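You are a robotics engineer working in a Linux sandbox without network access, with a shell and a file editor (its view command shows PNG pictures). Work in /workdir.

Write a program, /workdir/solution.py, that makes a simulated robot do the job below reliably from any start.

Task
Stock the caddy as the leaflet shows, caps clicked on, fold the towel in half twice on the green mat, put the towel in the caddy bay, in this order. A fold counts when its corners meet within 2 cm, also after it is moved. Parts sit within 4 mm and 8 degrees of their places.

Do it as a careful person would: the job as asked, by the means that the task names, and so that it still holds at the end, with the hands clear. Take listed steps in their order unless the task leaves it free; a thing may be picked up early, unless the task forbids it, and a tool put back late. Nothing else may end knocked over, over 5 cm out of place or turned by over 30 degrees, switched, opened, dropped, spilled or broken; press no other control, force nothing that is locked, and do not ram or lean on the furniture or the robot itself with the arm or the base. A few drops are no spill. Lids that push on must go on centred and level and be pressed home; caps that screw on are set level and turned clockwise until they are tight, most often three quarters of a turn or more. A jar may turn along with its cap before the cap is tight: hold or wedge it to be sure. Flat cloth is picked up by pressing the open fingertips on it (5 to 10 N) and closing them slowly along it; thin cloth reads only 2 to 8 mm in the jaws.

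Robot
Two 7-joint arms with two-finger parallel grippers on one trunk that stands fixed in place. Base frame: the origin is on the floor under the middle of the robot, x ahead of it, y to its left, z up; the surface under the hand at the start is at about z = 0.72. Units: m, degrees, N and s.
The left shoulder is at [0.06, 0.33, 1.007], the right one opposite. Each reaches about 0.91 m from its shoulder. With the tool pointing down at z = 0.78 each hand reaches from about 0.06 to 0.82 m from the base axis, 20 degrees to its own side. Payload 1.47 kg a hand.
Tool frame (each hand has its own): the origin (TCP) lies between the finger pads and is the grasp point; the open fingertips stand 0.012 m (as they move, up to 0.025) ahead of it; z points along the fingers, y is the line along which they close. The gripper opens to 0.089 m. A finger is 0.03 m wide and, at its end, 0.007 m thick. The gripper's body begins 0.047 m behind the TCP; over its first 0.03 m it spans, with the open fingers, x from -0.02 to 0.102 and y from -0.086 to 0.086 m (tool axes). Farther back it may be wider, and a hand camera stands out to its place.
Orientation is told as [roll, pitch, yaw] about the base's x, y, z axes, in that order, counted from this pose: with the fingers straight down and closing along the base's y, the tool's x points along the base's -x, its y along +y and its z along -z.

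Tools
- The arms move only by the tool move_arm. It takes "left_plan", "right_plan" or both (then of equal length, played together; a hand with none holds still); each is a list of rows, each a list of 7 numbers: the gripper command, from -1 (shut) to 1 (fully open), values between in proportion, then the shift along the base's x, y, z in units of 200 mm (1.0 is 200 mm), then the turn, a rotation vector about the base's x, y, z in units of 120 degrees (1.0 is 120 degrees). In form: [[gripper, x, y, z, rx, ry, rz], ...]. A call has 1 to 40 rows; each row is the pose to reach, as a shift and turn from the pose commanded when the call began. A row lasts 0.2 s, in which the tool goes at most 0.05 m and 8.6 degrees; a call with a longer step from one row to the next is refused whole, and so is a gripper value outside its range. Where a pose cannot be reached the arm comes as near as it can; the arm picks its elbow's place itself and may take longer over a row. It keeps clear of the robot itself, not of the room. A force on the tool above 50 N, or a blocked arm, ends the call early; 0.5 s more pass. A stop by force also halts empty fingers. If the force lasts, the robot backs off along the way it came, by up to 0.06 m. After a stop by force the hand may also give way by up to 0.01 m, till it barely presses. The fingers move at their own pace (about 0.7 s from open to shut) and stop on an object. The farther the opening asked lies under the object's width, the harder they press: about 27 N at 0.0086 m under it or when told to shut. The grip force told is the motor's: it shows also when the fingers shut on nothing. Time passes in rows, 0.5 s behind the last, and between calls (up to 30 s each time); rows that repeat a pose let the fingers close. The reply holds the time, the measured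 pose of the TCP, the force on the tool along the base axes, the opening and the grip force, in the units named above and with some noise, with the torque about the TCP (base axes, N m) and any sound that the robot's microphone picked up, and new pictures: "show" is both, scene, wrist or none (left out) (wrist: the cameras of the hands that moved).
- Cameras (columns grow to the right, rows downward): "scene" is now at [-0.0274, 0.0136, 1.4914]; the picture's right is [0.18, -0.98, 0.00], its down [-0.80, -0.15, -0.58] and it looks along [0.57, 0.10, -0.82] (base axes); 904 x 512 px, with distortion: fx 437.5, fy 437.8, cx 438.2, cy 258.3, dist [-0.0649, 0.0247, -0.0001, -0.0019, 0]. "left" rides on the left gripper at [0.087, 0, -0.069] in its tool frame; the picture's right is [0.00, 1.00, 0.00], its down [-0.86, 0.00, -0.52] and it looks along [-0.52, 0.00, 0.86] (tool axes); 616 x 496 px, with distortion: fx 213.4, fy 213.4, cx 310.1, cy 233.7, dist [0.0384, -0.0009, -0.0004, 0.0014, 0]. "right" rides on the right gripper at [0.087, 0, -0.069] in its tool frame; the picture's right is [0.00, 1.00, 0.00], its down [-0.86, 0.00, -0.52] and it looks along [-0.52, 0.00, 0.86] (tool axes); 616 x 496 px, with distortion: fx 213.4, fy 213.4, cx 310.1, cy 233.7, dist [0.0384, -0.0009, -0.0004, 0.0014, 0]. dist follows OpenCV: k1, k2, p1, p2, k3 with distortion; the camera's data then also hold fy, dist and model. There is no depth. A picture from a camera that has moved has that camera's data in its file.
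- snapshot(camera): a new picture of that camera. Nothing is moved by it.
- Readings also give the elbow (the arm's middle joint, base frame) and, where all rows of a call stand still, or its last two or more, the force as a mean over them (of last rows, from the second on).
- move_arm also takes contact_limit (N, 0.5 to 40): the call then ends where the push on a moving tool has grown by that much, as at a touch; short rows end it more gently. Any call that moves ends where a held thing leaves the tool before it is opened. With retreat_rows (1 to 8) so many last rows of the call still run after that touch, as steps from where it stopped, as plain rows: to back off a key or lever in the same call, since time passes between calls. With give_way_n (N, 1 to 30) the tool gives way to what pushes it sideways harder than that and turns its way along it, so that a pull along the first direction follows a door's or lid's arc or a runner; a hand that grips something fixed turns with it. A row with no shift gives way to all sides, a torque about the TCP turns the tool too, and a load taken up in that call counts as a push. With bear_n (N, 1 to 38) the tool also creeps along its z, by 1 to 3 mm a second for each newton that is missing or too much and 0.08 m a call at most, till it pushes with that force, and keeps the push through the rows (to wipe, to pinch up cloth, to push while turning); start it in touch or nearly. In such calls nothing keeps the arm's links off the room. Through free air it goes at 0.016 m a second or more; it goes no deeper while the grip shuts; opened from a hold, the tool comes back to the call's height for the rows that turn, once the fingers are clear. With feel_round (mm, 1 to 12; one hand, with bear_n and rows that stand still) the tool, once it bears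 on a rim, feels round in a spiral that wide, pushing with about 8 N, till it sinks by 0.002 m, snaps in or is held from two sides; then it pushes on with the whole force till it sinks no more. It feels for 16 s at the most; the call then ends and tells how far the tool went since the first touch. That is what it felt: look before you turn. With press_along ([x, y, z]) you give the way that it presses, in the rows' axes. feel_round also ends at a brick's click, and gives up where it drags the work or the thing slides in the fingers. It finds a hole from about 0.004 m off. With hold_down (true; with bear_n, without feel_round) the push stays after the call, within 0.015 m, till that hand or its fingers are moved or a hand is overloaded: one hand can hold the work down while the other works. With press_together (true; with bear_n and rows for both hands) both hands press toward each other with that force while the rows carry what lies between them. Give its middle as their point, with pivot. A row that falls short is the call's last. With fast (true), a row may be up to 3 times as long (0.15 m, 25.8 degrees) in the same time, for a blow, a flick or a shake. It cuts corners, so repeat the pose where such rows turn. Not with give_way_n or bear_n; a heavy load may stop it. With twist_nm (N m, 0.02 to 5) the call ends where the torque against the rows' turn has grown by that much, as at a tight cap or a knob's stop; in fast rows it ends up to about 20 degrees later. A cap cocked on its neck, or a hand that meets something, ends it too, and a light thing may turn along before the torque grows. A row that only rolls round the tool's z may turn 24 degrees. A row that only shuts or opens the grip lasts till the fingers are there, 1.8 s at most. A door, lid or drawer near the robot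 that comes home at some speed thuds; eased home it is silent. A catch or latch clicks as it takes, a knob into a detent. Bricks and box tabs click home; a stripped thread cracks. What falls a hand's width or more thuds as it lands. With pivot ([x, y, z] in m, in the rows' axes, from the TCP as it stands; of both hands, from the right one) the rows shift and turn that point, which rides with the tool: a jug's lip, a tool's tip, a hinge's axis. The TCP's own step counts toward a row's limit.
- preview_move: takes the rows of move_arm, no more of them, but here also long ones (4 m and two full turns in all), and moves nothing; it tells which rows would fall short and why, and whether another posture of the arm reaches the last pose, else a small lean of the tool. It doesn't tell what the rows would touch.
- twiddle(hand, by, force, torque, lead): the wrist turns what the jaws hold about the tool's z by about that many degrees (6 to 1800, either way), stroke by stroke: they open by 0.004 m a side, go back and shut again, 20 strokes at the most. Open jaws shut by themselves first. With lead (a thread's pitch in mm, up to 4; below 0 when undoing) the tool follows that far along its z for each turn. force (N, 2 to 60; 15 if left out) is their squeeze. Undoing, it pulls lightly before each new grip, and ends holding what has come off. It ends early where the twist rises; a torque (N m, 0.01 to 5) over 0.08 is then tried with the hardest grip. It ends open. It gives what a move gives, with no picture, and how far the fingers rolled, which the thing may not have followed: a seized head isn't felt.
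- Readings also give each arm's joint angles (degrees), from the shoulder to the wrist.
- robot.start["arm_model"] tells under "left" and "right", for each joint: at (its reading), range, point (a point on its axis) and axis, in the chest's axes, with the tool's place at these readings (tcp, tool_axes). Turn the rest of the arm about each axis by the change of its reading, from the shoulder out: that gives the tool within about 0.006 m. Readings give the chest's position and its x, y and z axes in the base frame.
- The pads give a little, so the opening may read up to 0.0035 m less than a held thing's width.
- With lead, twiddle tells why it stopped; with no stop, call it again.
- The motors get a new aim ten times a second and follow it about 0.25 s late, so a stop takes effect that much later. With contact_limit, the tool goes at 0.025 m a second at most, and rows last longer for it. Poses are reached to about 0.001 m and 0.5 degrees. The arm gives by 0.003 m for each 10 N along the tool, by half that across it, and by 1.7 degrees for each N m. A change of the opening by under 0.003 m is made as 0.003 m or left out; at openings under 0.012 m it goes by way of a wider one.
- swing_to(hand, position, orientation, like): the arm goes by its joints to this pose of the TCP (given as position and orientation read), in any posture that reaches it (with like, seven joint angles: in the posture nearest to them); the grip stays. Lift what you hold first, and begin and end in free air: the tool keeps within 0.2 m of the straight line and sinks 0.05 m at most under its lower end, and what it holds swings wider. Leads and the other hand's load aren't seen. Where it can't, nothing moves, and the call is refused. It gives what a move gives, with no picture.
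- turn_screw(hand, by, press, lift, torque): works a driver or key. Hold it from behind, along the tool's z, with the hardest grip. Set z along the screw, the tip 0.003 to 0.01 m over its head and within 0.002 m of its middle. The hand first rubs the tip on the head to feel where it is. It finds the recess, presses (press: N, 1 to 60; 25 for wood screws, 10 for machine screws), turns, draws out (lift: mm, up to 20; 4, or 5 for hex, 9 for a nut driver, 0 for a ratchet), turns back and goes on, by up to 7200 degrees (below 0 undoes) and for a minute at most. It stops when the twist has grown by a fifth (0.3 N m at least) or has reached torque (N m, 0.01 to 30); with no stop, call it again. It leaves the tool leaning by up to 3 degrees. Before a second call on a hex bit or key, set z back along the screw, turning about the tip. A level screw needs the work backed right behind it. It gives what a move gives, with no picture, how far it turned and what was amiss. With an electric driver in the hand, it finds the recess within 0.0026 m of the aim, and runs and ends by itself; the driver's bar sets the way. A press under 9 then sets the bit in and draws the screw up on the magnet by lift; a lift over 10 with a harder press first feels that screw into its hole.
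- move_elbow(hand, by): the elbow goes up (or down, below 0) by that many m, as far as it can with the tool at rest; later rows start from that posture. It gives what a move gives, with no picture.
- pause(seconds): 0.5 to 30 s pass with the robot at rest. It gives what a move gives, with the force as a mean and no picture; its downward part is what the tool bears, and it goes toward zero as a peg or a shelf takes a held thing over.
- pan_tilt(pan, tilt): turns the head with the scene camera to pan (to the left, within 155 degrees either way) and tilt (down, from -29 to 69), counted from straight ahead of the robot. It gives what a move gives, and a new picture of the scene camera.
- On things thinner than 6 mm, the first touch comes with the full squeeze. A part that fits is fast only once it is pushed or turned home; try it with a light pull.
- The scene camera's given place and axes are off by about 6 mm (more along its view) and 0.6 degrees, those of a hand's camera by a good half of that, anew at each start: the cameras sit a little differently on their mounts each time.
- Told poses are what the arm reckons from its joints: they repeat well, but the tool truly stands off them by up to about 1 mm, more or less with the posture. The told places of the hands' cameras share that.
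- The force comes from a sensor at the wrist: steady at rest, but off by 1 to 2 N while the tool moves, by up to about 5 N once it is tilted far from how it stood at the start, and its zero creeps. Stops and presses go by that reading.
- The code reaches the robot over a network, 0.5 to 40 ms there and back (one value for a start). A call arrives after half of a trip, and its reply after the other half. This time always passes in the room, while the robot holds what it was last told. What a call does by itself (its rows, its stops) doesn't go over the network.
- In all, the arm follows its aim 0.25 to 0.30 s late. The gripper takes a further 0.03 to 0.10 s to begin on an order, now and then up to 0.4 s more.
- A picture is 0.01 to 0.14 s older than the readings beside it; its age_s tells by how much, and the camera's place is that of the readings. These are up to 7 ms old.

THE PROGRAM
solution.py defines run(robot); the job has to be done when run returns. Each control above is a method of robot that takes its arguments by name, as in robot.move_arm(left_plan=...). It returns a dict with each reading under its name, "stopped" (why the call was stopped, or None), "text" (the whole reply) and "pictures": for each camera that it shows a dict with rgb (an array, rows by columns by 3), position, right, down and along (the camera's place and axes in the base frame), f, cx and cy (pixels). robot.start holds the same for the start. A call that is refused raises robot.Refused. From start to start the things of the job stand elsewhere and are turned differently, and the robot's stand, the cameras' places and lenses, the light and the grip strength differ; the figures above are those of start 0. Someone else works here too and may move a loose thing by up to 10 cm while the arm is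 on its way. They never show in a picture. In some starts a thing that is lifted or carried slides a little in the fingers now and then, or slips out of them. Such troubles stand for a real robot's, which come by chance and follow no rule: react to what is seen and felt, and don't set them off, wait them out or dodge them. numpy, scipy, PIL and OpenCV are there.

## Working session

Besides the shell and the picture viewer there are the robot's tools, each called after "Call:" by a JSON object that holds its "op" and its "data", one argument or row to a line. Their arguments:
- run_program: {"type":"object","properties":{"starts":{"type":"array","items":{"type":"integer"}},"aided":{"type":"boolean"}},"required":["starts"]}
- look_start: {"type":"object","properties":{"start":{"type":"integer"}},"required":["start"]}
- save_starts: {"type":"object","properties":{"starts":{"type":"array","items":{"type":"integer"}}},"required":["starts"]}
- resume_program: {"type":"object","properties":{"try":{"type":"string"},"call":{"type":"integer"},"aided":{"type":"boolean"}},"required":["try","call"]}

Start 0 reads:
time_s: 0.0
left_position: [0.4079, 0.2188, 1.0485]
left_orientation: [0.1, 0.1, 0.1]
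left_force: [0.0, 0.0, 0.0]
left_moment: [0.0, 0.0, 0.0]
left_opening: 0.0888
left_grip_force: 0.1
left_joint angles: [68.3, -30.6, -39.7, 124.5, -19.3, 80.6, -143.8]
left_elbow: [0.0491, 0.4491, 1.28]
right_position: [0.4497, -0.1094, 0.9884]
right_orientation: [0.0, 0.0, 0.0]
right_force: [0.0, 0.0, 0.0]
right_moment: [0.0, 0.0, 0.0]
right_opening: 0.0888
right_grip_force: 0.1
right_joint angles: [27.8, -4.9, 1.7, 118.9, 0.2, 66.0, -150.6]
right_elbow: [0.0829, -0.316, 1.3029]
chest position: [0.0001, -0.0001, 1.0071]
chest axes: [[1.0, 0.0, 0.0], [0.0, 1.0, 0.0], [0.0, 0.0, 1.0]]
head pan, tilt: [10.4, 54.6]
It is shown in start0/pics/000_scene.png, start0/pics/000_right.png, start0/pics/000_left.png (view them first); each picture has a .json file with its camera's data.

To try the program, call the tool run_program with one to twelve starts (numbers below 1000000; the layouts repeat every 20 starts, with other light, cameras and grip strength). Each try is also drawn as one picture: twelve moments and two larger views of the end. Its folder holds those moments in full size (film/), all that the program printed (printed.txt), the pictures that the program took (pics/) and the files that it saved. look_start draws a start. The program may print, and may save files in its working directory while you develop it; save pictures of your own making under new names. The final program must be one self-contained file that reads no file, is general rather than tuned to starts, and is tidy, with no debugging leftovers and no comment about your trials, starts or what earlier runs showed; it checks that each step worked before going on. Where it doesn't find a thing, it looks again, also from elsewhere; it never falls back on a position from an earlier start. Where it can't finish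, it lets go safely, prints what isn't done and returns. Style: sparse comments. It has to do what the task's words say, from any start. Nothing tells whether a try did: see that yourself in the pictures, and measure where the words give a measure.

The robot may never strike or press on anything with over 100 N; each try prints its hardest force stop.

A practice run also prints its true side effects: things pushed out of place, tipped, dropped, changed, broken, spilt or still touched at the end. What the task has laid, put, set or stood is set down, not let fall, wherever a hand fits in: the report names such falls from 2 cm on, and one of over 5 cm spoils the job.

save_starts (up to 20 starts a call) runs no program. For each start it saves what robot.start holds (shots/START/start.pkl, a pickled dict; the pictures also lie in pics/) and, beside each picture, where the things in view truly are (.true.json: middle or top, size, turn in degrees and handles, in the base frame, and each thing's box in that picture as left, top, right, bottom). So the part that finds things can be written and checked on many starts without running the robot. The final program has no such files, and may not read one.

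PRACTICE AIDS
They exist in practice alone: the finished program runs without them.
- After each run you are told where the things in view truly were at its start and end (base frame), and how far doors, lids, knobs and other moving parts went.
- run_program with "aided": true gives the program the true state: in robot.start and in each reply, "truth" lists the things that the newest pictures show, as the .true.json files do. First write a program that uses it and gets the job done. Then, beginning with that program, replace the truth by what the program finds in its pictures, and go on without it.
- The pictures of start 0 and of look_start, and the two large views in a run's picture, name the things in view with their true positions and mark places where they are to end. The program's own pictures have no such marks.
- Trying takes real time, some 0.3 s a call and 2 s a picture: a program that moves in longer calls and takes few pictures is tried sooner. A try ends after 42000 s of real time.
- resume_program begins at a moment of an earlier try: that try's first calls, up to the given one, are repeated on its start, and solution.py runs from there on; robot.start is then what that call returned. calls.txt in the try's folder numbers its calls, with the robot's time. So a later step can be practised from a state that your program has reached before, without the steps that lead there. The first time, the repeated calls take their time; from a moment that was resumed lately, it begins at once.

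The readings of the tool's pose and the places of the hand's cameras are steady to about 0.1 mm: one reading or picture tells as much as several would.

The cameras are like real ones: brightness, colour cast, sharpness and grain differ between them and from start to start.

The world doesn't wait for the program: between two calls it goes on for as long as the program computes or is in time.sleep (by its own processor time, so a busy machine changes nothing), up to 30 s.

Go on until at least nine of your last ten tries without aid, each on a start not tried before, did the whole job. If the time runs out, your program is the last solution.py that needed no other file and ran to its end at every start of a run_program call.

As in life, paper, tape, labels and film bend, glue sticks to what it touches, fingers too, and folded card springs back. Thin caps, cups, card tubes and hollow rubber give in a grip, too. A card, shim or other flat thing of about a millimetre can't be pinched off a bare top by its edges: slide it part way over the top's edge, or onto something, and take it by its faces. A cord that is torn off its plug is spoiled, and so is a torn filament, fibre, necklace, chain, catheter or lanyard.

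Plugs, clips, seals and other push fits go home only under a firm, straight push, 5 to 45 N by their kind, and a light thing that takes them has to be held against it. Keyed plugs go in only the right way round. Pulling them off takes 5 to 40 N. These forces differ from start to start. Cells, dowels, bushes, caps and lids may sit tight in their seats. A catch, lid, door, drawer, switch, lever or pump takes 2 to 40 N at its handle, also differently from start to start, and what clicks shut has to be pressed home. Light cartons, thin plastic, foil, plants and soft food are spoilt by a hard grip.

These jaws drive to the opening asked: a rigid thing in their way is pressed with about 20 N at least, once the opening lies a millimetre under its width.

```bash
cd /workdir; ls -laR . | head -50; cat start0/pics/*.json; nproc; free -g; python3 -c "import cv2, scipy, numpy; print(cv2.__version__, scipy.__version__, numpy.__version__)"; pip list 2>/dev/null
```

```text
.:
total 16
drwxr-xr-x  4 agent agent 4096 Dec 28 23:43 .
drwxr-xr-x 22 root  root  4096 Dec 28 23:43 ..
drwxr-xr-x  2 agent agent 4096 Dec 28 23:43 pics
drwxr-xr-x  3 agent agent 4096 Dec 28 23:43 start0

./pics:
total 8
drwxr-xr-x 2 agent agent 4096 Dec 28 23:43 .
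drwxr-xr-x 4 agent agent 4096 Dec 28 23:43 ..

./start0:
total 12
drwxr-xr-x 3 agent agent 4096 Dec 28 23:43 .
drwxr-xr-x 4 agent agent 4096 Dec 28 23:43 ..
drwxr-xr-x 2 agent agent 4096 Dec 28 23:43 pics

./start0/pics:
total 1528
drwxr-xr-x 2 agent agent   4096 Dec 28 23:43 .
drwxr-xr-x 3 agent agent   4096 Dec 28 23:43 ..
-rw-r--r-- 1 agent agent    272 Jan  1  1970 000_left.json
-rw-r--r-- 1 agent agent 403857 Jan  1  1970 000_left.png
-rw-r--r-- 1 agent agent    276 Jan  1  1970 000_right.json
-rw-r--r-- 1 agent agent 416871 Jan  1  1970 000_right.png
-rw-r--r-- 1 agent agent    279 Jan  1  1970 000_scene.json
-rw-r--r-- 1 agent agent 720009 Jan  1  1970 000_scene.png
{"position": [0.3213, 0.2184, 1.1184], "right": [-0.0011, 1.0, 0.002], "down": [0.856, -0.0001, 0.5171], "along": [0.5171, 0.0023, -0.856], "f": 213.4, "cx": 310.1, "cy": 233.7, "fy": 213.4, "dist": [0.0384, -0.0009, -0.0004, 0.0014, 0], "model": "radial", "age_s": 0.095}{"position": [0.3631, -0.1094, 1.0578], "right": [-0.0001, 1.0, 0.0009], "down": [0.8556, -0.0004, 0.5177], "along": [0.5177, 0.0008, -0.8556], "f": 213.4, "cx": 310.1, "cy": 233.7, "fy": 213.4, "dist": [0.0384, -0.0009, -0.0004, 0.0014, 0], "model": "radial", "age_s": 0.107}{"position": [-0.0274, 0.0136, 1.4914], "right": [0.1799, -0.9837, 0.0], "down": [-0.8021, -0.1467, -0.5789], "along": [0.5695, 0.1041, -0.8154], "f": 437.5, "cx": 438.2, "cy": 258.3, "fy": 437.8, "dist": [-0.0649, 0.0247, -0.0001, -0.0019, 0], "model": "radial", "age_s": 0.117}2
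               total        used        free      shared  buff/cache   available
Mem:               3           0           3           0           0           3
Swap:              0           0           0
4.12.0 1.16.1 2.3.5
```

View /workdir/start0/pics/000_scene.png

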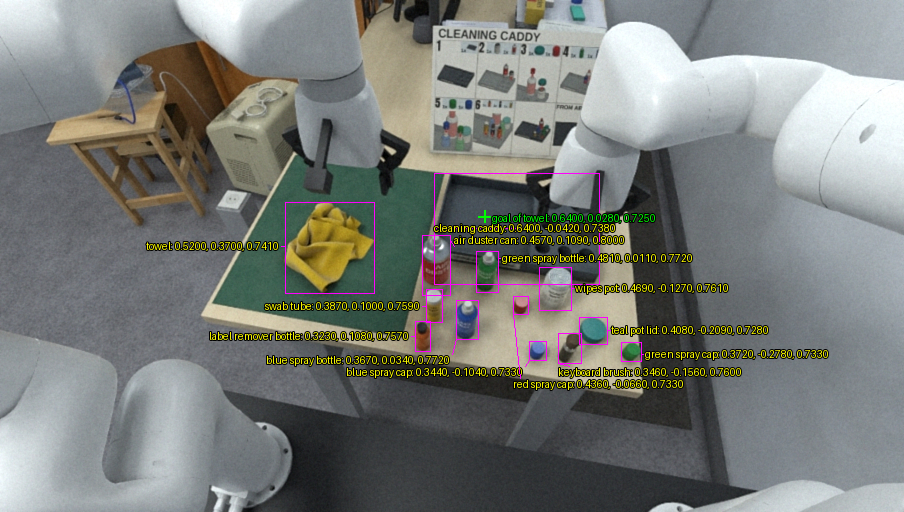

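View /workdir/start0/pics/000_right.png

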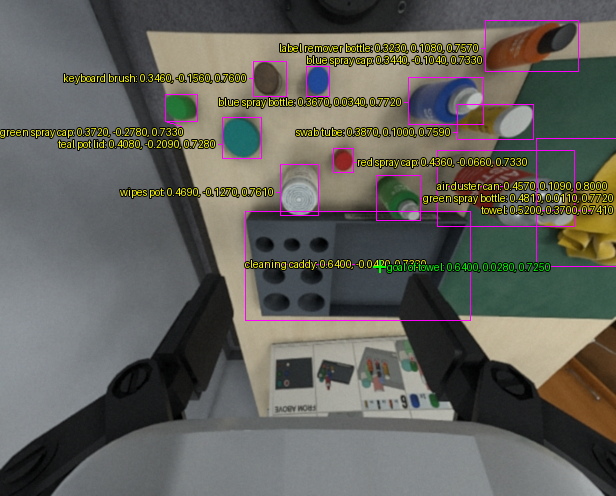

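View /workdir/start0/pics/000_left.png

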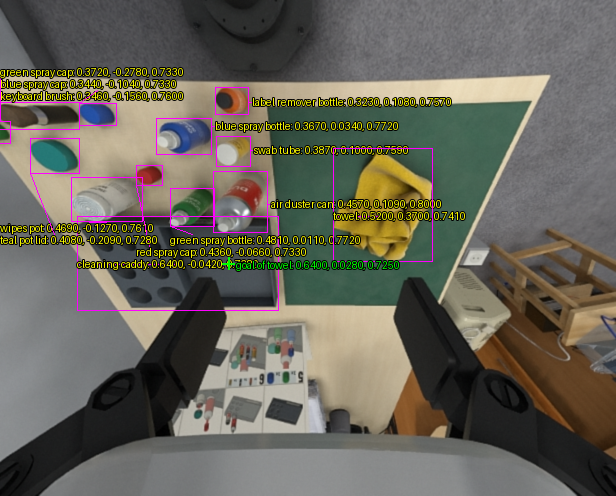

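Call:
{"op": "save_starts", "data": {
  "starts": [0,1,2,3,4,5,6,7,8,9,10,11,12,13,14,15,16,17,18,19]
}}

```text
shots/0: start.pkl, pics/000_scene.true.json, pics/000_right.true.json, pics/000_left.true.json
shots/1: start.pkl, pics/000_scene.true.json, pics/000_right.true.json, pics/000_left.true.json
shots/2: start.pkl, pics/000_scene.true.json, pics/000_right.true.json, pics/000_left.true.json
shots/3: start.pkl, pics/000_scene.true.json, pics/000_right.true.json, pics/000_left.true.json
shots/4: start.pkl, pics/000_scene.true.json, pics/000_right.true.json, pics/000_left.true.json
shots/5: start.pkl, pics/000_scene.true.json, pics/000_right.true.json, pics/000_left.true.json
shots/6: start.pkl, pics/000_scene.true.json, pics/000_right.true.json, pics/000_left.true.json
shots/7: start.pkl, pics/000_scene.true.json, pics/000_right.true.json, pics/000_left.true.json
shots/8: start.pkl, pics/000_scene.true.json, pics/000_right.true.json, pics/000_left.true.json
shots/9: start.pkl, pics/000_scene.true.json, pics/000_right.true.json, pics/000_left.true.json
shots/10: start.pkl, pics/000_scene.true.json, pics/000_right.true.json, pics/000_left.true.json
shots/11: start.pkl, pics/000_scene.true.json, pics/000_right.true.json, pics/000_left.true.json
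shots/12: start.pkl, pics/000_scene.true.json, pics/000_right.true.json, pics/000_left.true.json
shots/13: start.pkl, pics/000_scene.true.json, pics/000_right.true.json, pics/000_left.true.json
shots/14: start.pkl, pics/000_scene.true.json, pics/000_right.true.json, pics/000_left.true.json
shots/15: start.pkl, pics/000_scene.true.json, pics/000_right.true.json, pics/000_left.true.json
shots/16: start.pkl, pics/000_scene.true.json, pics/000_right.true.json, pics/000_left.true.json
shots/17: start.pkl, pics/000_scene.true.json, pics/000_right.true.json, pics/000_left.true.json
shots/18: start.pkl, pics/000_scene.true.json, pics/000_right.true.json, pics/000_left.true.json
shots/19: start.pkl, pics/000_scene.true.json, pics/000_right.true.json, pics/000_left.true.json
```

```bash
cd /workdir; ls -R shots/0; python3 -c "
import json,pickle
print(json.dumps(json.load(open('shots/0/pics/000_scene.true.json')),indent=0).replace('\n',' '))
s=pickle.load(open('shots/0/start.pkl','rb'))
for k,v in s.items():
    if k=='pictures':
        for c,p in v.items(): print(c,{a:(b if a!='rgb' else b.shape) for a,b in p.items()})
    else: print(k,v)
"
```

```text
shots/0:
pics
start.pkl

shots/0/pics:
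000_left.json
000_left.png
000_left.true.json
000_right.json
000_right.png
000_right.true.json
000_scene.json
000_scene.png
000_scene.true.json
{ "time_s": 0.0, "things": [ { "name": "cleaning caddy", "centre": [ 0.64, -0.042, 0.738 ], "size": [ 0.35, 0.232, 0.036 ], "yaw": -91.0, "tilt": 0, "foot_top_z": [ 0.72, 0.756 ], "box": [ 434, 173, 599, 284 ] }, { "name": "air duster can", "centre": [ 0.457, 0.109, 0.8 ], "size": [ 0.052, 0.052, 0.161 ], "yaw": -141.0, "tilt": 0, "foot_top_z": [ 0.72, 0.881 ], "box": [ 422, 235, 450, 295 ] }, { "name": "wipes pot", "centre": [ 0.469, -0.127, 0.761 ], "size": [ 0.05, 0.05, 0.082 ], "yaw": 5.0, "tilt": 0, "foot_top_z": [ 0.72, 0.802 ], "box": [ 539, 267, 571, 310 ] }, { "name": "blue spray bottle", "centre": [ 0.367, 0.034, 0.772 ], "size": [ 0.038, 0.038, 0.104 ], "yaw": 158.0, "tilt": 0, "foot_top_z": [ 0.72, 0.824 ], "box": [ 456, 300, 478, 339 ] }, { "name": "green spray bottle", "centre": [ 0.481, 0.011, 0.772 ], "size": [ 0.038, 0.038, 0.104 ], "yaw": -17.0, "tilt": 0, "foot_top_z": [ 0.72, 0.824 ], "box": [ 476, 251, 498, 292 ] }, { "name": "swab tube", "centre": [ 0.387, 0.1, 0.759 ], "size": [ 0.029, 0.029, 0.078 ], "yaw": 162.0, "tilt": 0, "foot_top_z": [ 0.72, 0.798 ], "box": [ 426, 289, 442, 322 ] }, { "name": "keyboard brush", "centre": [ 0.346, -0.156, 0.76 ], "size": [ 0.026, 0.026, 0.08 ], "yaw": -71.0, "tilt": 0, "foot_top_z": [ 0.72, 0.8 ], "box": [ 558, 333, 581, 363 ] }, { "name": "label remover bottle", "centre": [ 0.323, 0.108, 0.757 ], "size": [ 0.028, 0.028, 0.075 ], "yaw": -101.0, "tilt": 0, "foot_top_z": [ 0.72, 0.795 ], "box": [ 415, 321, 430, 351 ] }, { "name": "blue spray cap", "centre": [ 0.344, -0.104, 0.733 ], "size": [ 0.027, 0.027, 0.027 ], "yaw": 50.0, "tilt": 0, "foot_top_z": [ 0.72, 0.747 ], "box":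 [ 529, 341, 546, 360 ] }, { "name": "green spray cap", "centre": [ 0.372, -0.278, 0.733 ], "size": [ 0.027, 0.027, 0.027 ], "yaw": -128.0, "tilt": 0, "foot_top_z": [ 0.72, 0.747 ], "box": [ 621, 342, 641, 361 ] }, { "name": "red spray cap", "centre": [ 0.436, -0.066, 0.733 ], "size": [ 0.027, 0.027, 0.027 ], "yaw": -24.0, "tilt": 0, "foot_top_z": [ 0.72, 0.747 ], "box": [ 513, 296, 528, 314 ] }, { "name": "teal pot lid", "centre": [ 0.408, -0.209, 0.728 ], "size": [ 0.05, 0.05, 0.017 ], "yaw": 98.0, "tilt": 0, "foot_top_z": [ 0.72, 0.737 ], "box": [ 579, 317, 607, 344 ] }, { "name": "towel", "centre": [ 0.52, 0.37, 0.741 ], "corners": [ [ 0.618, 0.389, 0.724 ], [ 0.45, 0.434, 0.725 ], [ 0.394, 0.327, 0.743 ], [ 0.547, 0.266, 0.723 ] ], "top_z": 0.792, "own_corners": [ [ 0.562, 0.407, 0.723 ], [ 0.575, 0.302, 0.741 ], [ 0.547, 0.266, 0.723 ], [ 0.405, 0.326, 0.723 ] ], "lies_open": 0.25, "box": [ 285, 202, 374, 293 ] }, { "name": "green mat", "top": [ 0.56, 0.35, 0.722 ], "size": [ 0.396, 0.456 ], "yaw": -90.0 }, { "name": "caddy bay", "top": [ 0.64, 0.028, 0.725 ], "size": [ 0.2, 0.222 ], "yaw": -91.0 } ] }
stopped None
text time_s: 0.0
left_position: [0.4079, 0.2188, 1.0485]
left_orientation: [0.1, 0.1, 0.1]
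left_force: [0.0, 0.0, 0.0]
left_moment: [0.0, 0.0, 0.0]
left_opening: 0.0888
left_grip_force: 0.1
left_joint angles: [68.3, -30.6, -39.7, 124.5, -19.3, 80.6, -143.8]
left_elbow: [0.0491, 0.4491, 1.28]
right_position: [0.4497, -0.1094, 0.9884]
right_orientation: [0.0, 0.0, 0.0]
right_force: [0.0, 0.0, 0.0]
right_moment: [0.0, 0.0, 0.0]
right_opening: 0.0888
right_grip_force: 0.1
right_joint angles: [27.8, -4.9, 1.7, 118.9, 0.2, 66.0, -150.6]
right_elbow: [0.0829, -0.316, 1.3029]
chest position: [0.0001, -0.0001, 1.0071]
chest axes: [[1.0, 0.0, 0.0], [0.0, 1.0, 0.0], [0.0, 0.0, 1.0]]
head pan, tilt: [10.4, 54.6]
time_s 0.0
left_position [0.4079, 0.2188, 1.0485]
left_orientation [0.1, 0.1, 0.1]
left_force [0.0, 0.0, 0.0]
left_moment [0.0, 0.0, 0.0]
left_opening 0.0888
left_grip_force 0.1
left_joint angles [68.3, -30.6, -39.7, 124.5, -19.3, 80.6, -143.8]
left_elbow [0.0491, 0.4491, 1.28]
right_position [0.4497, -0.1094, 0.9884]
right_orientation [0.0, 0.0, 0.0]
right_force [0.0, 0.0, 0.0]
right_moment [0.0, 0.0, 0.0]
right_opening 0.0888
right_grip_force 0.1
right_joint angles [27.8, -4.9, 1.7, 118.9, 0.2, 66.0, -150.6]
right_elbow [0.0829, -0.316, 1.3029]
chest position [0.0001, -0.0001, 1.0071]
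chest axes [[1.0, 0.0, 0.0], [0.0, 1.0, 0.0], [0.0, 0.0, 1.0]]
head pan, tilt [10.4, 54.6]
scene {'position': array([-0.0274,  0.0136,  1.4914]), 'right': array([ 0.1799, -0.9837,  0.    ]), 'down': array([-0.8021, -0.1467, -0.5789]), 'along': array([ 0.5695,  0.1041, -0.8154]), 'f': 437.5, 'cx': 438.2, 'cy': 258.3, 'fy': 437.8, 'dist': array([-0.0649,  0.0247, -0.0001, -0.0019,  0.    ]), 'model': 'radial', 'age_s': 0.117, 'rgb': (512, 904, 3)}
right {'position': array([ 0.3631, -0.1094,  1.0578]), 'right': array([-1.e-04,  1.e+00,  9.e-04]), 'down': array([ 8.556e-01, -4.000e-04,  5.177e-01]), 'along': array([ 5.177e-01,  8.000e-04, -8.556e-01]), 'f': 213.4, 'cx': 310.1, 'cy': 233.7, 'fy': 213.4, 'dist': array([ 0.0384, -0.0009, -0.0004,  0.0014,  0.    ]), 'model': 'radial', 'age_s': 0.107, 'rgb': (496, 616, 3)}
left {'position': array([0.3213, 0.2184, 1.1184]), 'right': array([-0.0011,  1.    ,  0.002 ]), 'down': array([ 8.560e-01, -1.000e-04,  5.171e-01]), 'along': array([ 0.5171,  0.0023, -0.856 ]), 'f': 213.4, 'cx': 310.1, 'cy': 233.7, 'fy': 213.4, 'dist': array([ 0.0384, -0.0009, -0.0004,  0.0014,  0.    ]), 'model': 'radial', 'age_s': 0.095, 'rgb': (496, 616, 3)}
arm_model {'left': {'at': [68.29, -30.58, -39.67, 124.51, -19.25, 80.58, -143.83], 'range': [[-175.0, 175.0], [-116.0, 118.0], [-175.0, 175.0], [-3.0, 181.0], [-175.0, 175.0], [-95.0, 178.0], [-175.0, 175.0]], 'point': [[0.06, 0.33, 0.0], [0.06, 0.33, 0.0], [0.0049, 0.4685, 0.2523], [0.0489, 0.4485, 0.2728], [0.3467, 0.2632, 0.2884], [0.3467, 0.2632, 0.2884], [0.4081, 0.2186, 0.1913]], 'axis': [[0.0, 0.0, -1.0], [0.9291, 0.3698, 0.0], [0.1881, -0.4726, -0.861], [0.5119, 0.7953, -0.3247], [-0.7973, 0.5806, 0.1651], [0.5887, 0.8083, 0.0005], [0.0009, -0.0013, 1.0]], 'slides': [False, False, False, False,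 False, False, False], 'tcp': [0.408, 0.2188, 0.0415], 'tool_axes': [[-1.0, -0.0018, 0.0009], [-0.0018, 1.0, 0.0013], [-0.0009, 0.0013, -1.0]]}, 'right': {'at': [27.77, -4.92, 1.68, 118.9, 0.16, 66.02, -150.63], 'range': [[-175.0, 175.0], [-116.0, 118.0], [-175.0, 175.0], [-3.0, 181.0], [-175.0, 175.0], [-95.0, 178.0], [-175.0, 175.0]], 'point': [[0.06, -0.33, 0.0], [0.06, -0.33, 0.0], [0.0378, -0.3417, 0.2919], [0.0833, -0.316, 0.2964], [0.3833, -0.1468, 0.2281], [0.3833, -0.1468, 0.2281], [0.4496, -0.1095, 0.1311]], 'axis': [[0.0, 0.0, 1.0], [-0.4659, 0.8848, 0.0], [-0.0759, -0.04, 0.9963], [-0.4916, 0.8708, -0.0025], [0.7962, 0.4483, -0.4064], [-0.4906, 0.8714, 0.0], [0.0001, 0.0001, -1.0]], 'slides': [False, False, False, False, False, False, False], 'tcp': [0.4496, -0.1095, -0.0187], 'tool_axes': [[-1.0, -0.0003, -0.0001], [-0.0003, 1.0, 0.0001], [0.0001, 0.0001, -1.0]]}}
```

```bash
cd /workdir; mkdir -p tmp; python3 -c "
import cv2,numpy as np
for k in range(0,20,4):
    ims=[cv2.imread(f'shots/{i}/pics/000_scene.png') for i in range(k,k+4)]
    for i,im in enumerate(ims): cv2.putText(im,str(k+i),(10,30),0,1,(0,0,255),2)
    cv2.imwrite(f'tmp/sc{k}.png',np.vstack([np.hstack(ims[:2]),np.hstack(ims[2:])]))
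"
```

```text
(no output)
```

View /workdir/tmp/sc0.png

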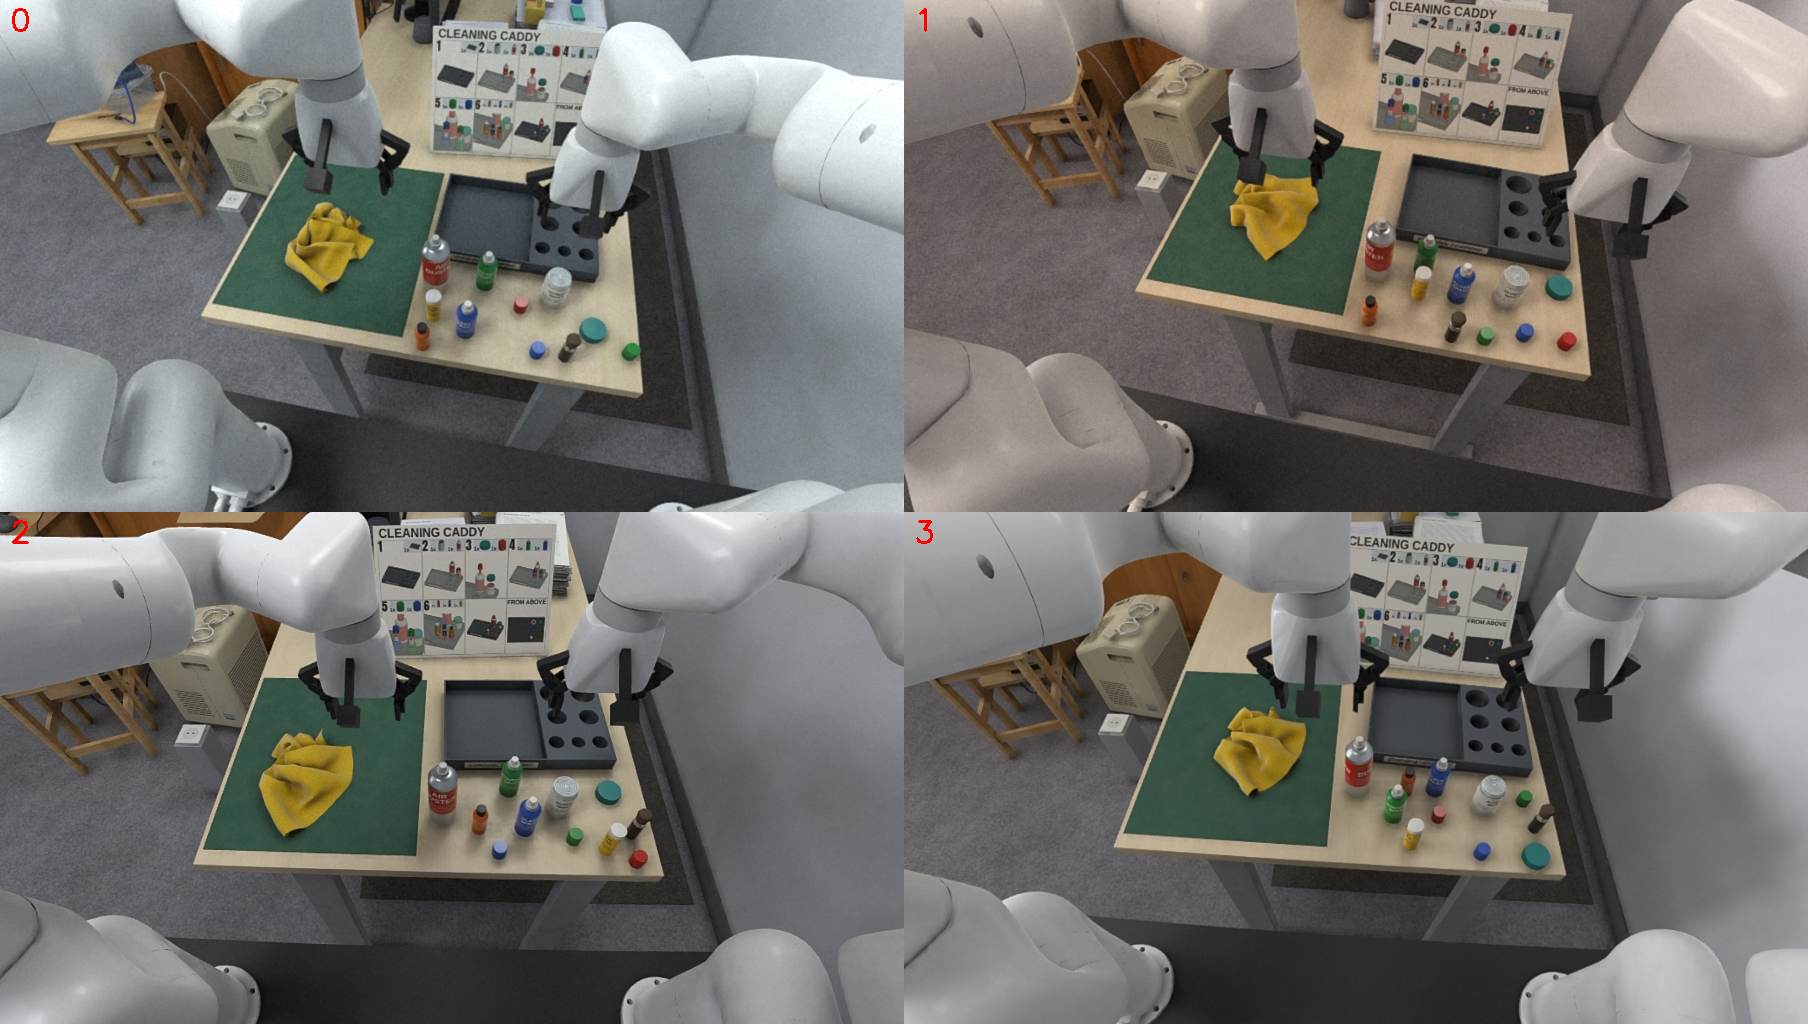

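View /workdir/tmp/sc4.png

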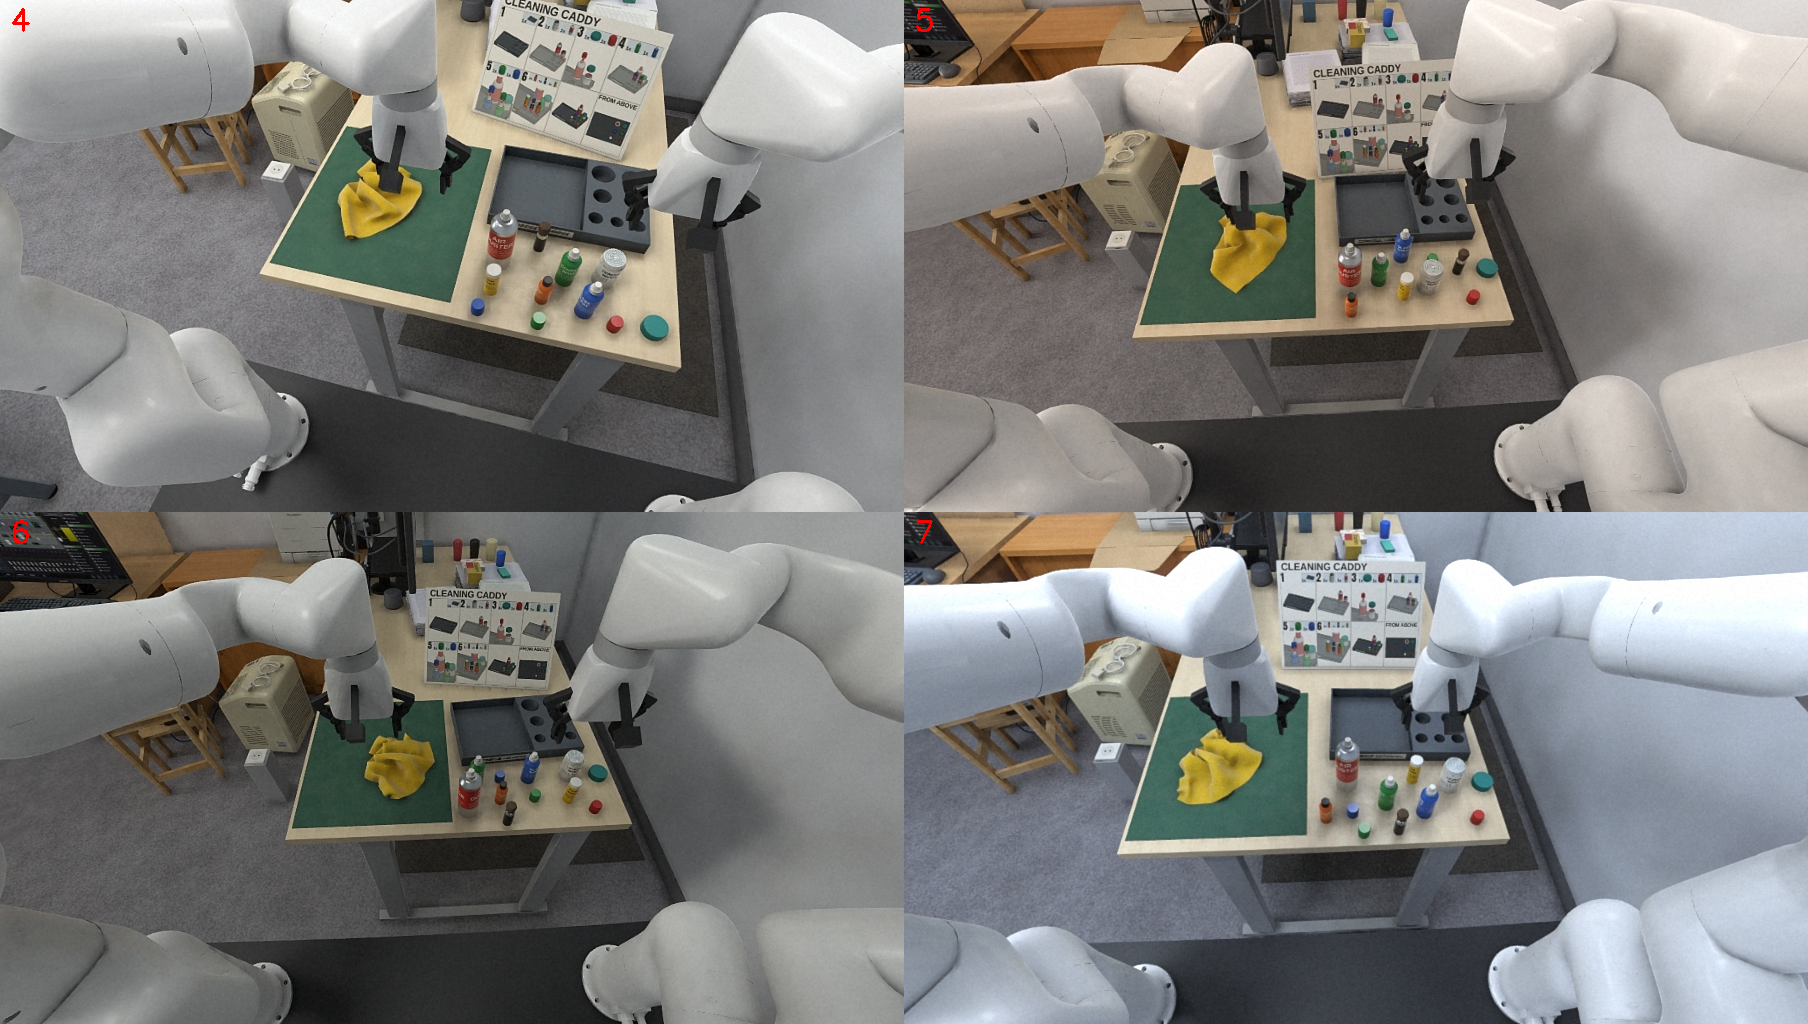

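```bash
cd /workdir; python3 -c "
import json,pickle
for i in range(20):
    s=pickle.load(open(f'shots/{i}/start.pkl','rb'))
    print('==',i,s['left_position'],s['right_position'],s['head pan, tilt'],s['chest position'])
    th={}
    for c in ['scene','left','right']:
        for t in json.load(open(f'shots/{i}/pics/000_{c}.true.json'))['things']: th[t['name']]=t
    for n,t in th.items():
        if n=='towel': print('  ',n,t['centre'],t['own_corners'],t['top_z'],t['lies_open'])
        elif 'centre' in t: print('  ',n,t['centre'],t['size'],t['yaw'] if 'caddy' in n else '')
        else: print('  ',n,t['top'],t['size'],t['yaw'])
" > tmp/all.txt; head -75 tmp/all.txt; grep -E '==|caddy|mat' tmp/all.txt | tail -60
```

```text
== 0 [0.4079, 0.2188, 1.0485] [0.4497, -0.1094, 0.9884] [10.4, 54.6] [0.0001, -0.0001, 1.0071]
   cleaning caddy [0.64, -0.042, 0.738] [0.35, 0.232, 0.036] -91.0
   air duster can [0.457, 0.109, 0.8] [0.052, 0.052, 0.161] 
   wipes pot [0.469, -0.127, 0.761] [0.05, 0.05, 0.082] 
   blue spray bottle [0.367, 0.034, 0.772] [0.038, 0.038, 0.104] 
   green spray bottle [0.481, 0.011, 0.772] [0.038, 0.038, 0.104] 
   swab tube [0.387, 0.1, 0.759] [0.029, 0.029, 0.078] 
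   keyboard brush [0.346, -0.156, 0.76] [0.026, 0.026, 0.08] 
   label remover bottle [0.323, 0.108, 0.757] [0.028, 0.028, 0.075] 
   blue spray cap [0.344, -0.104, 0.733] [0.027, 0.027, 0.027] 
   green spray cap [0.372, -0.278, 0.733] [0.027, 0.027, 0.027] 
   red spray cap [0.436, -0.066, 0.733] [0.027, 0.027, 0.027] 
   teal pot lid [0.408, -0.209, 0.728] [0.05, 0.05, 0.017] 
   towel [0.52, 0.37, 0.741] [[0.562, 0.407, 0.723], [0.575, 0.302, 0.741], [0.547, 0.266, 0.723], [0.405, 0.326, 0.723]] 0.792 0.25
   green mat [0.56, 0.35, 0.722] [0.396, 0.456] -90.0
   caddy bay [0.64, 0.028, 0.725] [0.2, 0.222] -91.0
== 1 [0.4199, 0.1927, 1.0362] [0.4062, -0.2218, 1.0258] [11.5, 54.7] [0.0001, -0.0001, 1.0071]
   cleaning caddy [0.688, -0.146, 0.738] [0.35, 0.232, 0.036] -92.0
   air duster can [0.489, 0.053, 0.8] [0.052, 0.052, 0.161] 
   wipes pot [0.478, -0.197, 0.761] [0.05, 0.05, 0.082] 
   blue spray bottle [0.466, -0.106, 0.772] [0.038, 0.038, 0.104] 
   green spray bottle [0.515, -0.035, 0.772] [0.038, 0.038, 0.104] 
   swab tube [0.454, -0.033, 0.759] [0.029, 0.029, 0.078] 
   keyboard brush [0.376, -0.101, 0.76] [0.026, 0.026, 0.08] 
   label remover bottle [0.381, 0.051, 0.757] [0.028, 0.028, 0.075] 
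   blue spray cap [0.405, -0.231, 0.733] [0.027, 0.027, 0.027] 
   green spray cap [0.384, -0.161, 0.733] [0.027, 0.027, 0.027] 
   red spray cap [0.402, -0.306, 0.733] [0.027, 0.027, 0.027] 
   teal pot lid [0.52, -0.3, 0.728] [0.05, 0.05, 0.017] 
   towel [0.614, 0.317, 0.738] [[0.626, 0.364, 0.723], [0.71, 0.255, 0.723], [0.718, 0.245, 0.723], [0.47, 0.278, 0.723]] 0.775 0.31
   green mat [0.61, 0.3, 0.722] [0.396, 0.456] -90.0
   caddy bay [0.69, -0.076, 0.725] [0.2, 0.222] -92.0
== 2 [0.4471, 0.1208, 0.9853] [0.4178, -0.1995, 1.0329] [1.8, 55.0] [-0.0, -0.0, 1.0069]
   cleaning caddy [0.645, -0.17, 0.738] [0.35, 0.232, 0.036] -88.0
   air duster can [0.42, 0.004, 0.8] [0.052, 0.052, 0.161] 
   wipes pot [0.436, -0.22, 0.761] [0.05, 0.05, 0.082] 
   blue spray bottle [0.393, -0.152, 0.772] [0.038, 0.038, 0.104] 
   green spray bottle [0.479, -0.127, 0.772] [0.038, 0.038, 0.104] 
   swab tube [0.351, -0.301, 0.759] [0.029, 0.029, 0.078] 
   keyboard brush [0.384, -0.356, 0.76] [0.026, 0.026, 0.08] 
   label remover bottle [0.39, -0.065, 0.757] [0.028, 0.028, 0.075] 
   blue spray cap [0.34, -0.101, 0.733] [0.027, 0.027, 0.027] 
   green spray cap [0.37, -0.242, 0.733] [0.027, 0.027, 0.027] 
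   red spray cap [0.327, -0.353, 0.733] [0.027, 0.027, 0.027] 
   teal pot lid [0.472, -0.326, 0.728] [0.05, 0.05, 0.017] 
   towel [0.505, 0.295, 0.74] [[0.535, 0.346, 0.723], [0.598, 0.261, 0.76], [0.581, 0.204, 0.723], [0.371, 0.29, 0.723]] 0.776 0.3
   green mat [0.56, 0.25, 0.722] [0.396, 0.456] -90.0
   caddy bay [0.643, -0.1, 0.725] [0.2, 0.222] -88.0
== 3 [0.3877, 0.0559, 1.0626] [0.3933, -0.2431, 1.0733] [4.0, 55.1] [-0.0, -0.0001, 1.007]
   cleaning caddy [0.641, -0.196, 0.738] [0.35, 0.232, 0.036] -93.0
   air duster can [0.468, -0.001, 0.8] [0.052, 0.052, 0.161] 
   wipes pot [0.439, -0.258, 0.761] [0.05, 0.05, 0.082] 
   blue spray bottle [0.473, -0.161, 0.772] [0.038, 0.038, 0.104] 
   green spray bottle [0.407, -0.075, 0.772] [0.038, 0.038, 0.104] 
   swab tube [0.347, -0.109, 0.759] [0.029, 0.029, 0.078] 
   keyboard brush [0.395, -0.354, 0.76] [0.026, 0.026, 0.08] 
   label remover bottle [0.465, -0.101, 0.757] [0.028, 0.028, 0.075] 
   blue spray cap [0.333, -0.241, 0.733] [0.027, 0.027, 0.027] 
   green spray cap [0.455, -0.341, 0.733] [0.027, 0.027, 0.027] 
   red spray cap [0.407, -0.164, 0.733] [0.027, 0.027, 0.027] 
   teal pot lid [0.332, -0.345, 0.728] [0.05, 0.05, 0.017] 
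   towel [0.565, 0.224, 0.74] [[0.59, 0.273, 0.723], [0.652, 0.198, 0.754], [0.633, 0.128, 0.723], [0.428, 0.217, 0.723]] 0.776 0.29
   green mat [0.56, 0.25, 0.722] [0.396, 0.456] -90.0
   caddy bay [0.645, -0.126, 0.725] [0.2, 0.222] -93.0
== 4 [0.4291, 0.1728, 1.0073] [0.416, -0.2039, 1.0215] [14.3, 56.1] [0.0001, 0.0, 1.007]
   cleaning caddy [0.712, -0.107, 0.738] [0.35, 0.232, 0.036] -90.0
   air duster can [0.504, 0.025, 0.8] [0.052, 0.052, 0.161] 
   wipes pot [0.51, -0.196, 0.761] [0.05, 0.05, 0.082] 
   blue spray bottle [0.426, -0.161, 0.772] [0.038, 0.038, 0.104] 
   green spray bottle [0.491, -0.116, 0.772] [0.038, 0.038, 0.104] 
   swab tube [0.429, 0.027, 0.759] [0.029, 0.029, 0.078] 
   keyboard brush [0.558, -0.055, 0.76] [0.026, 0.026, 0.08] 
   label remover bottle [0.433, -0.075, 0.757] [0.028, 0.028, 0.075] 
   blue spray cap [0.378, 0.045, 0.733] [0.027, 0.027, 0.027] 
   green spray cap [0.376, -0.075, 0.733] [0.027, 0.027, 0.027] 
   green mat [0.61, 0.3, 0.722] [0.396, 0.456] -90.0
   caddy bay [0.712, -0.037, 0.725] [0.2, 0.222] -90.0
== 5 [0.4444, 0.1304, 0.9989] [0.4222, -0.1896, 1.0594] [-3.1, 53.1] [0.0001, 0.0, 1.0069]
   cleaning caddy [0.7, -0.185, 0.738] [0.35, 0.232, 0.036] -89.0
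   green mat [0.61, 0.25, 0.722] [0.396, 0.456] -90.0
   caddy bay [0.699, -0.115, 0.725] [0.2, 0.222] -89.0
== 6 [0.451, 0.1074, 1.0325] [0.3823, -0.2611, 1.0747] [-2.5, 51.5] [0.0001, -0.0002, 1.0072]
   cleaning caddy [0.735, -0.253, 0.738] [0.35, 0.232, 0.036] -86.0
   green mat [0.66, 0.15, 0.722] [0.396, 0.456] -90.0
   caddy bay [0.729, -0.184, 0.725] [0.2, 0.222] -86.0
== 7 [0.4458, 0.1236, 1.0022] [0.477, -0.199, 0.9699] [-2.5, 52.9] [-0.0001, 0.0002, 1.007]
   cleaning caddy [0.694, -0.186, 0.738] [0.35, 0.232, 0.036] -93.0
   green mat [0.61, 0.25, 0.722] [0.396, 0.456] -90.0
   caddy bay [0.698, -0.116, 0.725] [0.2, 0.222] -93.0
== 8 [0.4935, 0.1119, 0.9895] [0.5461, -0.299, 1.0003] [4.4, 55.1] [0.0, 0.0002, 1.0069]
   cleaning caddy [0.638, -0.165, 0.738] [0.35, 0.232, 0.036] -88.0
   green mat [0.56, 0.25, 0.722] [0.396, 0.456] -90.0
   caddy bay [0.635, -0.095, 0.725] [0.2, 0.222] -88.0
== 9 [0.437, 0.1528, 0.9884] [0.4054, -0.2216, 1.0558] [-3.1, 56.0] [-0.0002, -0.0, 1.0071]
   cleaning caddy [0.631, -0.169, 0.738] [0.35, 0.232, 0.036] 88.0
   caddy bay [0.629, -0.239, 0.725] [0.2, 0.222] 88.0
== 10 [0.4295, 0.1715, 1.021] [0.4905, -0.1923, 0.982] [6.3, 52.0] [0.0001, 0.0002, 1.0068]
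   cleaning caddy [0.755, -0.104, 0.738] [0.35, 0.232, 0.036] -89.0
   green mat [0.66, 0.3, 0.722] [0.396, 0.456] -90.0
   caddy bay [0.753, -0.034, 0.725] [0.2, 0.222] -89.0
== 11 [0.4488, 0.1119, 1.0128] [0.4258, -0.3226, 1.0378] [-4.3, 54.4] [-0.0, -0.0001, 1.007]
   cleaning caddy [0.648, -0.208, 0.738] [0.35, 0.232, 0.036] -92.0
   green mat [0.56, 0.2, 0.722] [0.396, 0.456] -90.0
   caddy bay [0.65, -0.138, 0.725] [0.2, 0.222] -92.0
== 12 [0.4876, 0.0953, 0.997] [0.3772, -0.2681, 1.0746] [-0.7, 54.2] [0.0, 0.0001, 1.007]
   cleaning caddy [0.65, -0.2, 0.738] [0.35, 0.232, 0.036] -85.0
   green mat [0.56, 0.25, 0.722] [0.396, 0.456] -90.0
   caddy bay [0.644, -0.13, 0.725] [0.2, 0.222] -85.0
== 13 [0.4391, 0.1468, 1.0025] [0.5558, -0.3432, 1.041] [-3.3, 54.8] [-0.0, -0.0, 1.0068]
   cleaning caddy [0.634, -0.146, 0.738] [0.35, 0.232, 0.036] -94.0
   green mat [0.56, 0.25, 0.722] [0.396, 0.456] -90.0
   caddy bay [0.639, -0.076, 0.725] [0.2, 0.222] -94.0
== 14 [0.3879, 0.0555, 1.0678] [0.4523, -0.4538, 0.9904] [-6.7, 52.5] [-0.0001, 0.0002, 1.0069]
   cleaning caddy [0.702, -0.304, 0.738] [0.35, 0.232, 0.036] -87.0
   caddy bay [0.698, -0.234, 0.725] [0.2, 0.222] -87.0
== 15 [0.4146, 0.2054, 1.0405] [0.4305, -0.171, 1.0206] [9.5, 55.2] [-0.0001, -0.0, 1.007]
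   cleaning caddy [0.651, -0.126, 0.738] [0.35, 0.232, 0.036] -92.0
   green mat [0.56, 0.3, 0.722] [0.396, 0.456] -90.0
   caddy bay [0.655, -0.056, 0.725] [0.2, 0.222] -92.0
== 16 [0.4506, 0.1071, 1.0528] [0.3915, -0.2466, 1.0449] [6.4, 54.7] [-0.0, 0.0, 1.0069]
   cleaning caddy [0.655, -0.183, 0.738] [0.35, 0.232, 0.036] -89.0
   green mat [0.56, 0.25, 0.722] [0.396, 0.456] -90.0
   caddy bay [0.653, -0.113, 0.725] [0.2, 0.222] -89.0
== 17 [0.4617, -0.0278, 0.9749] [0.3967, -0.396, 1.0643] [-18.8, 57.0] [0.0001, 0.0001, 1.007]
   cleaning caddy [0.645, -0.307, 0.738] [0.35, 0.232, 0.036] -89.0
   green mat [0.56, 0.1, 0.722] [0.396, 0.456] -90.0
   caddy bay [0.644, -0.237, 0.725] [0.2, 0.222] -89.0
== 18 [0.4479, 0.1158, 0.9991] [0.5042, -0.338, 0.9799] [2.7, 55.4] [0.0002, 0.0, 1.007]
   cleaning caddy [0.634, -0.146, 0.738] [0.35, 0.232, 0.036] -91.0
   green mat [0.56, 0.25, 0.722] [0.396, 0.456] -90.0
   caddy bay [0.635, -0.076, 0.725] [0.2, 0.222] -91.0
== 19 [0.4516, 0.1004, 1.023] [0.4939, -0.3796, 0.998] [-5.1, 54.8] [0.0002, -0.0002, 1.0069]
   cleaning caddy [0.647, -0.253, 0.738] [0.35, 0.232, 0.036] -89.0
   green mat [0.56, 0.2, 0.722] [0.396, 0.456] -90.0
   caddy bay [0.646, -0.183, 0.725] [0.2, 0.222] -89.0
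```

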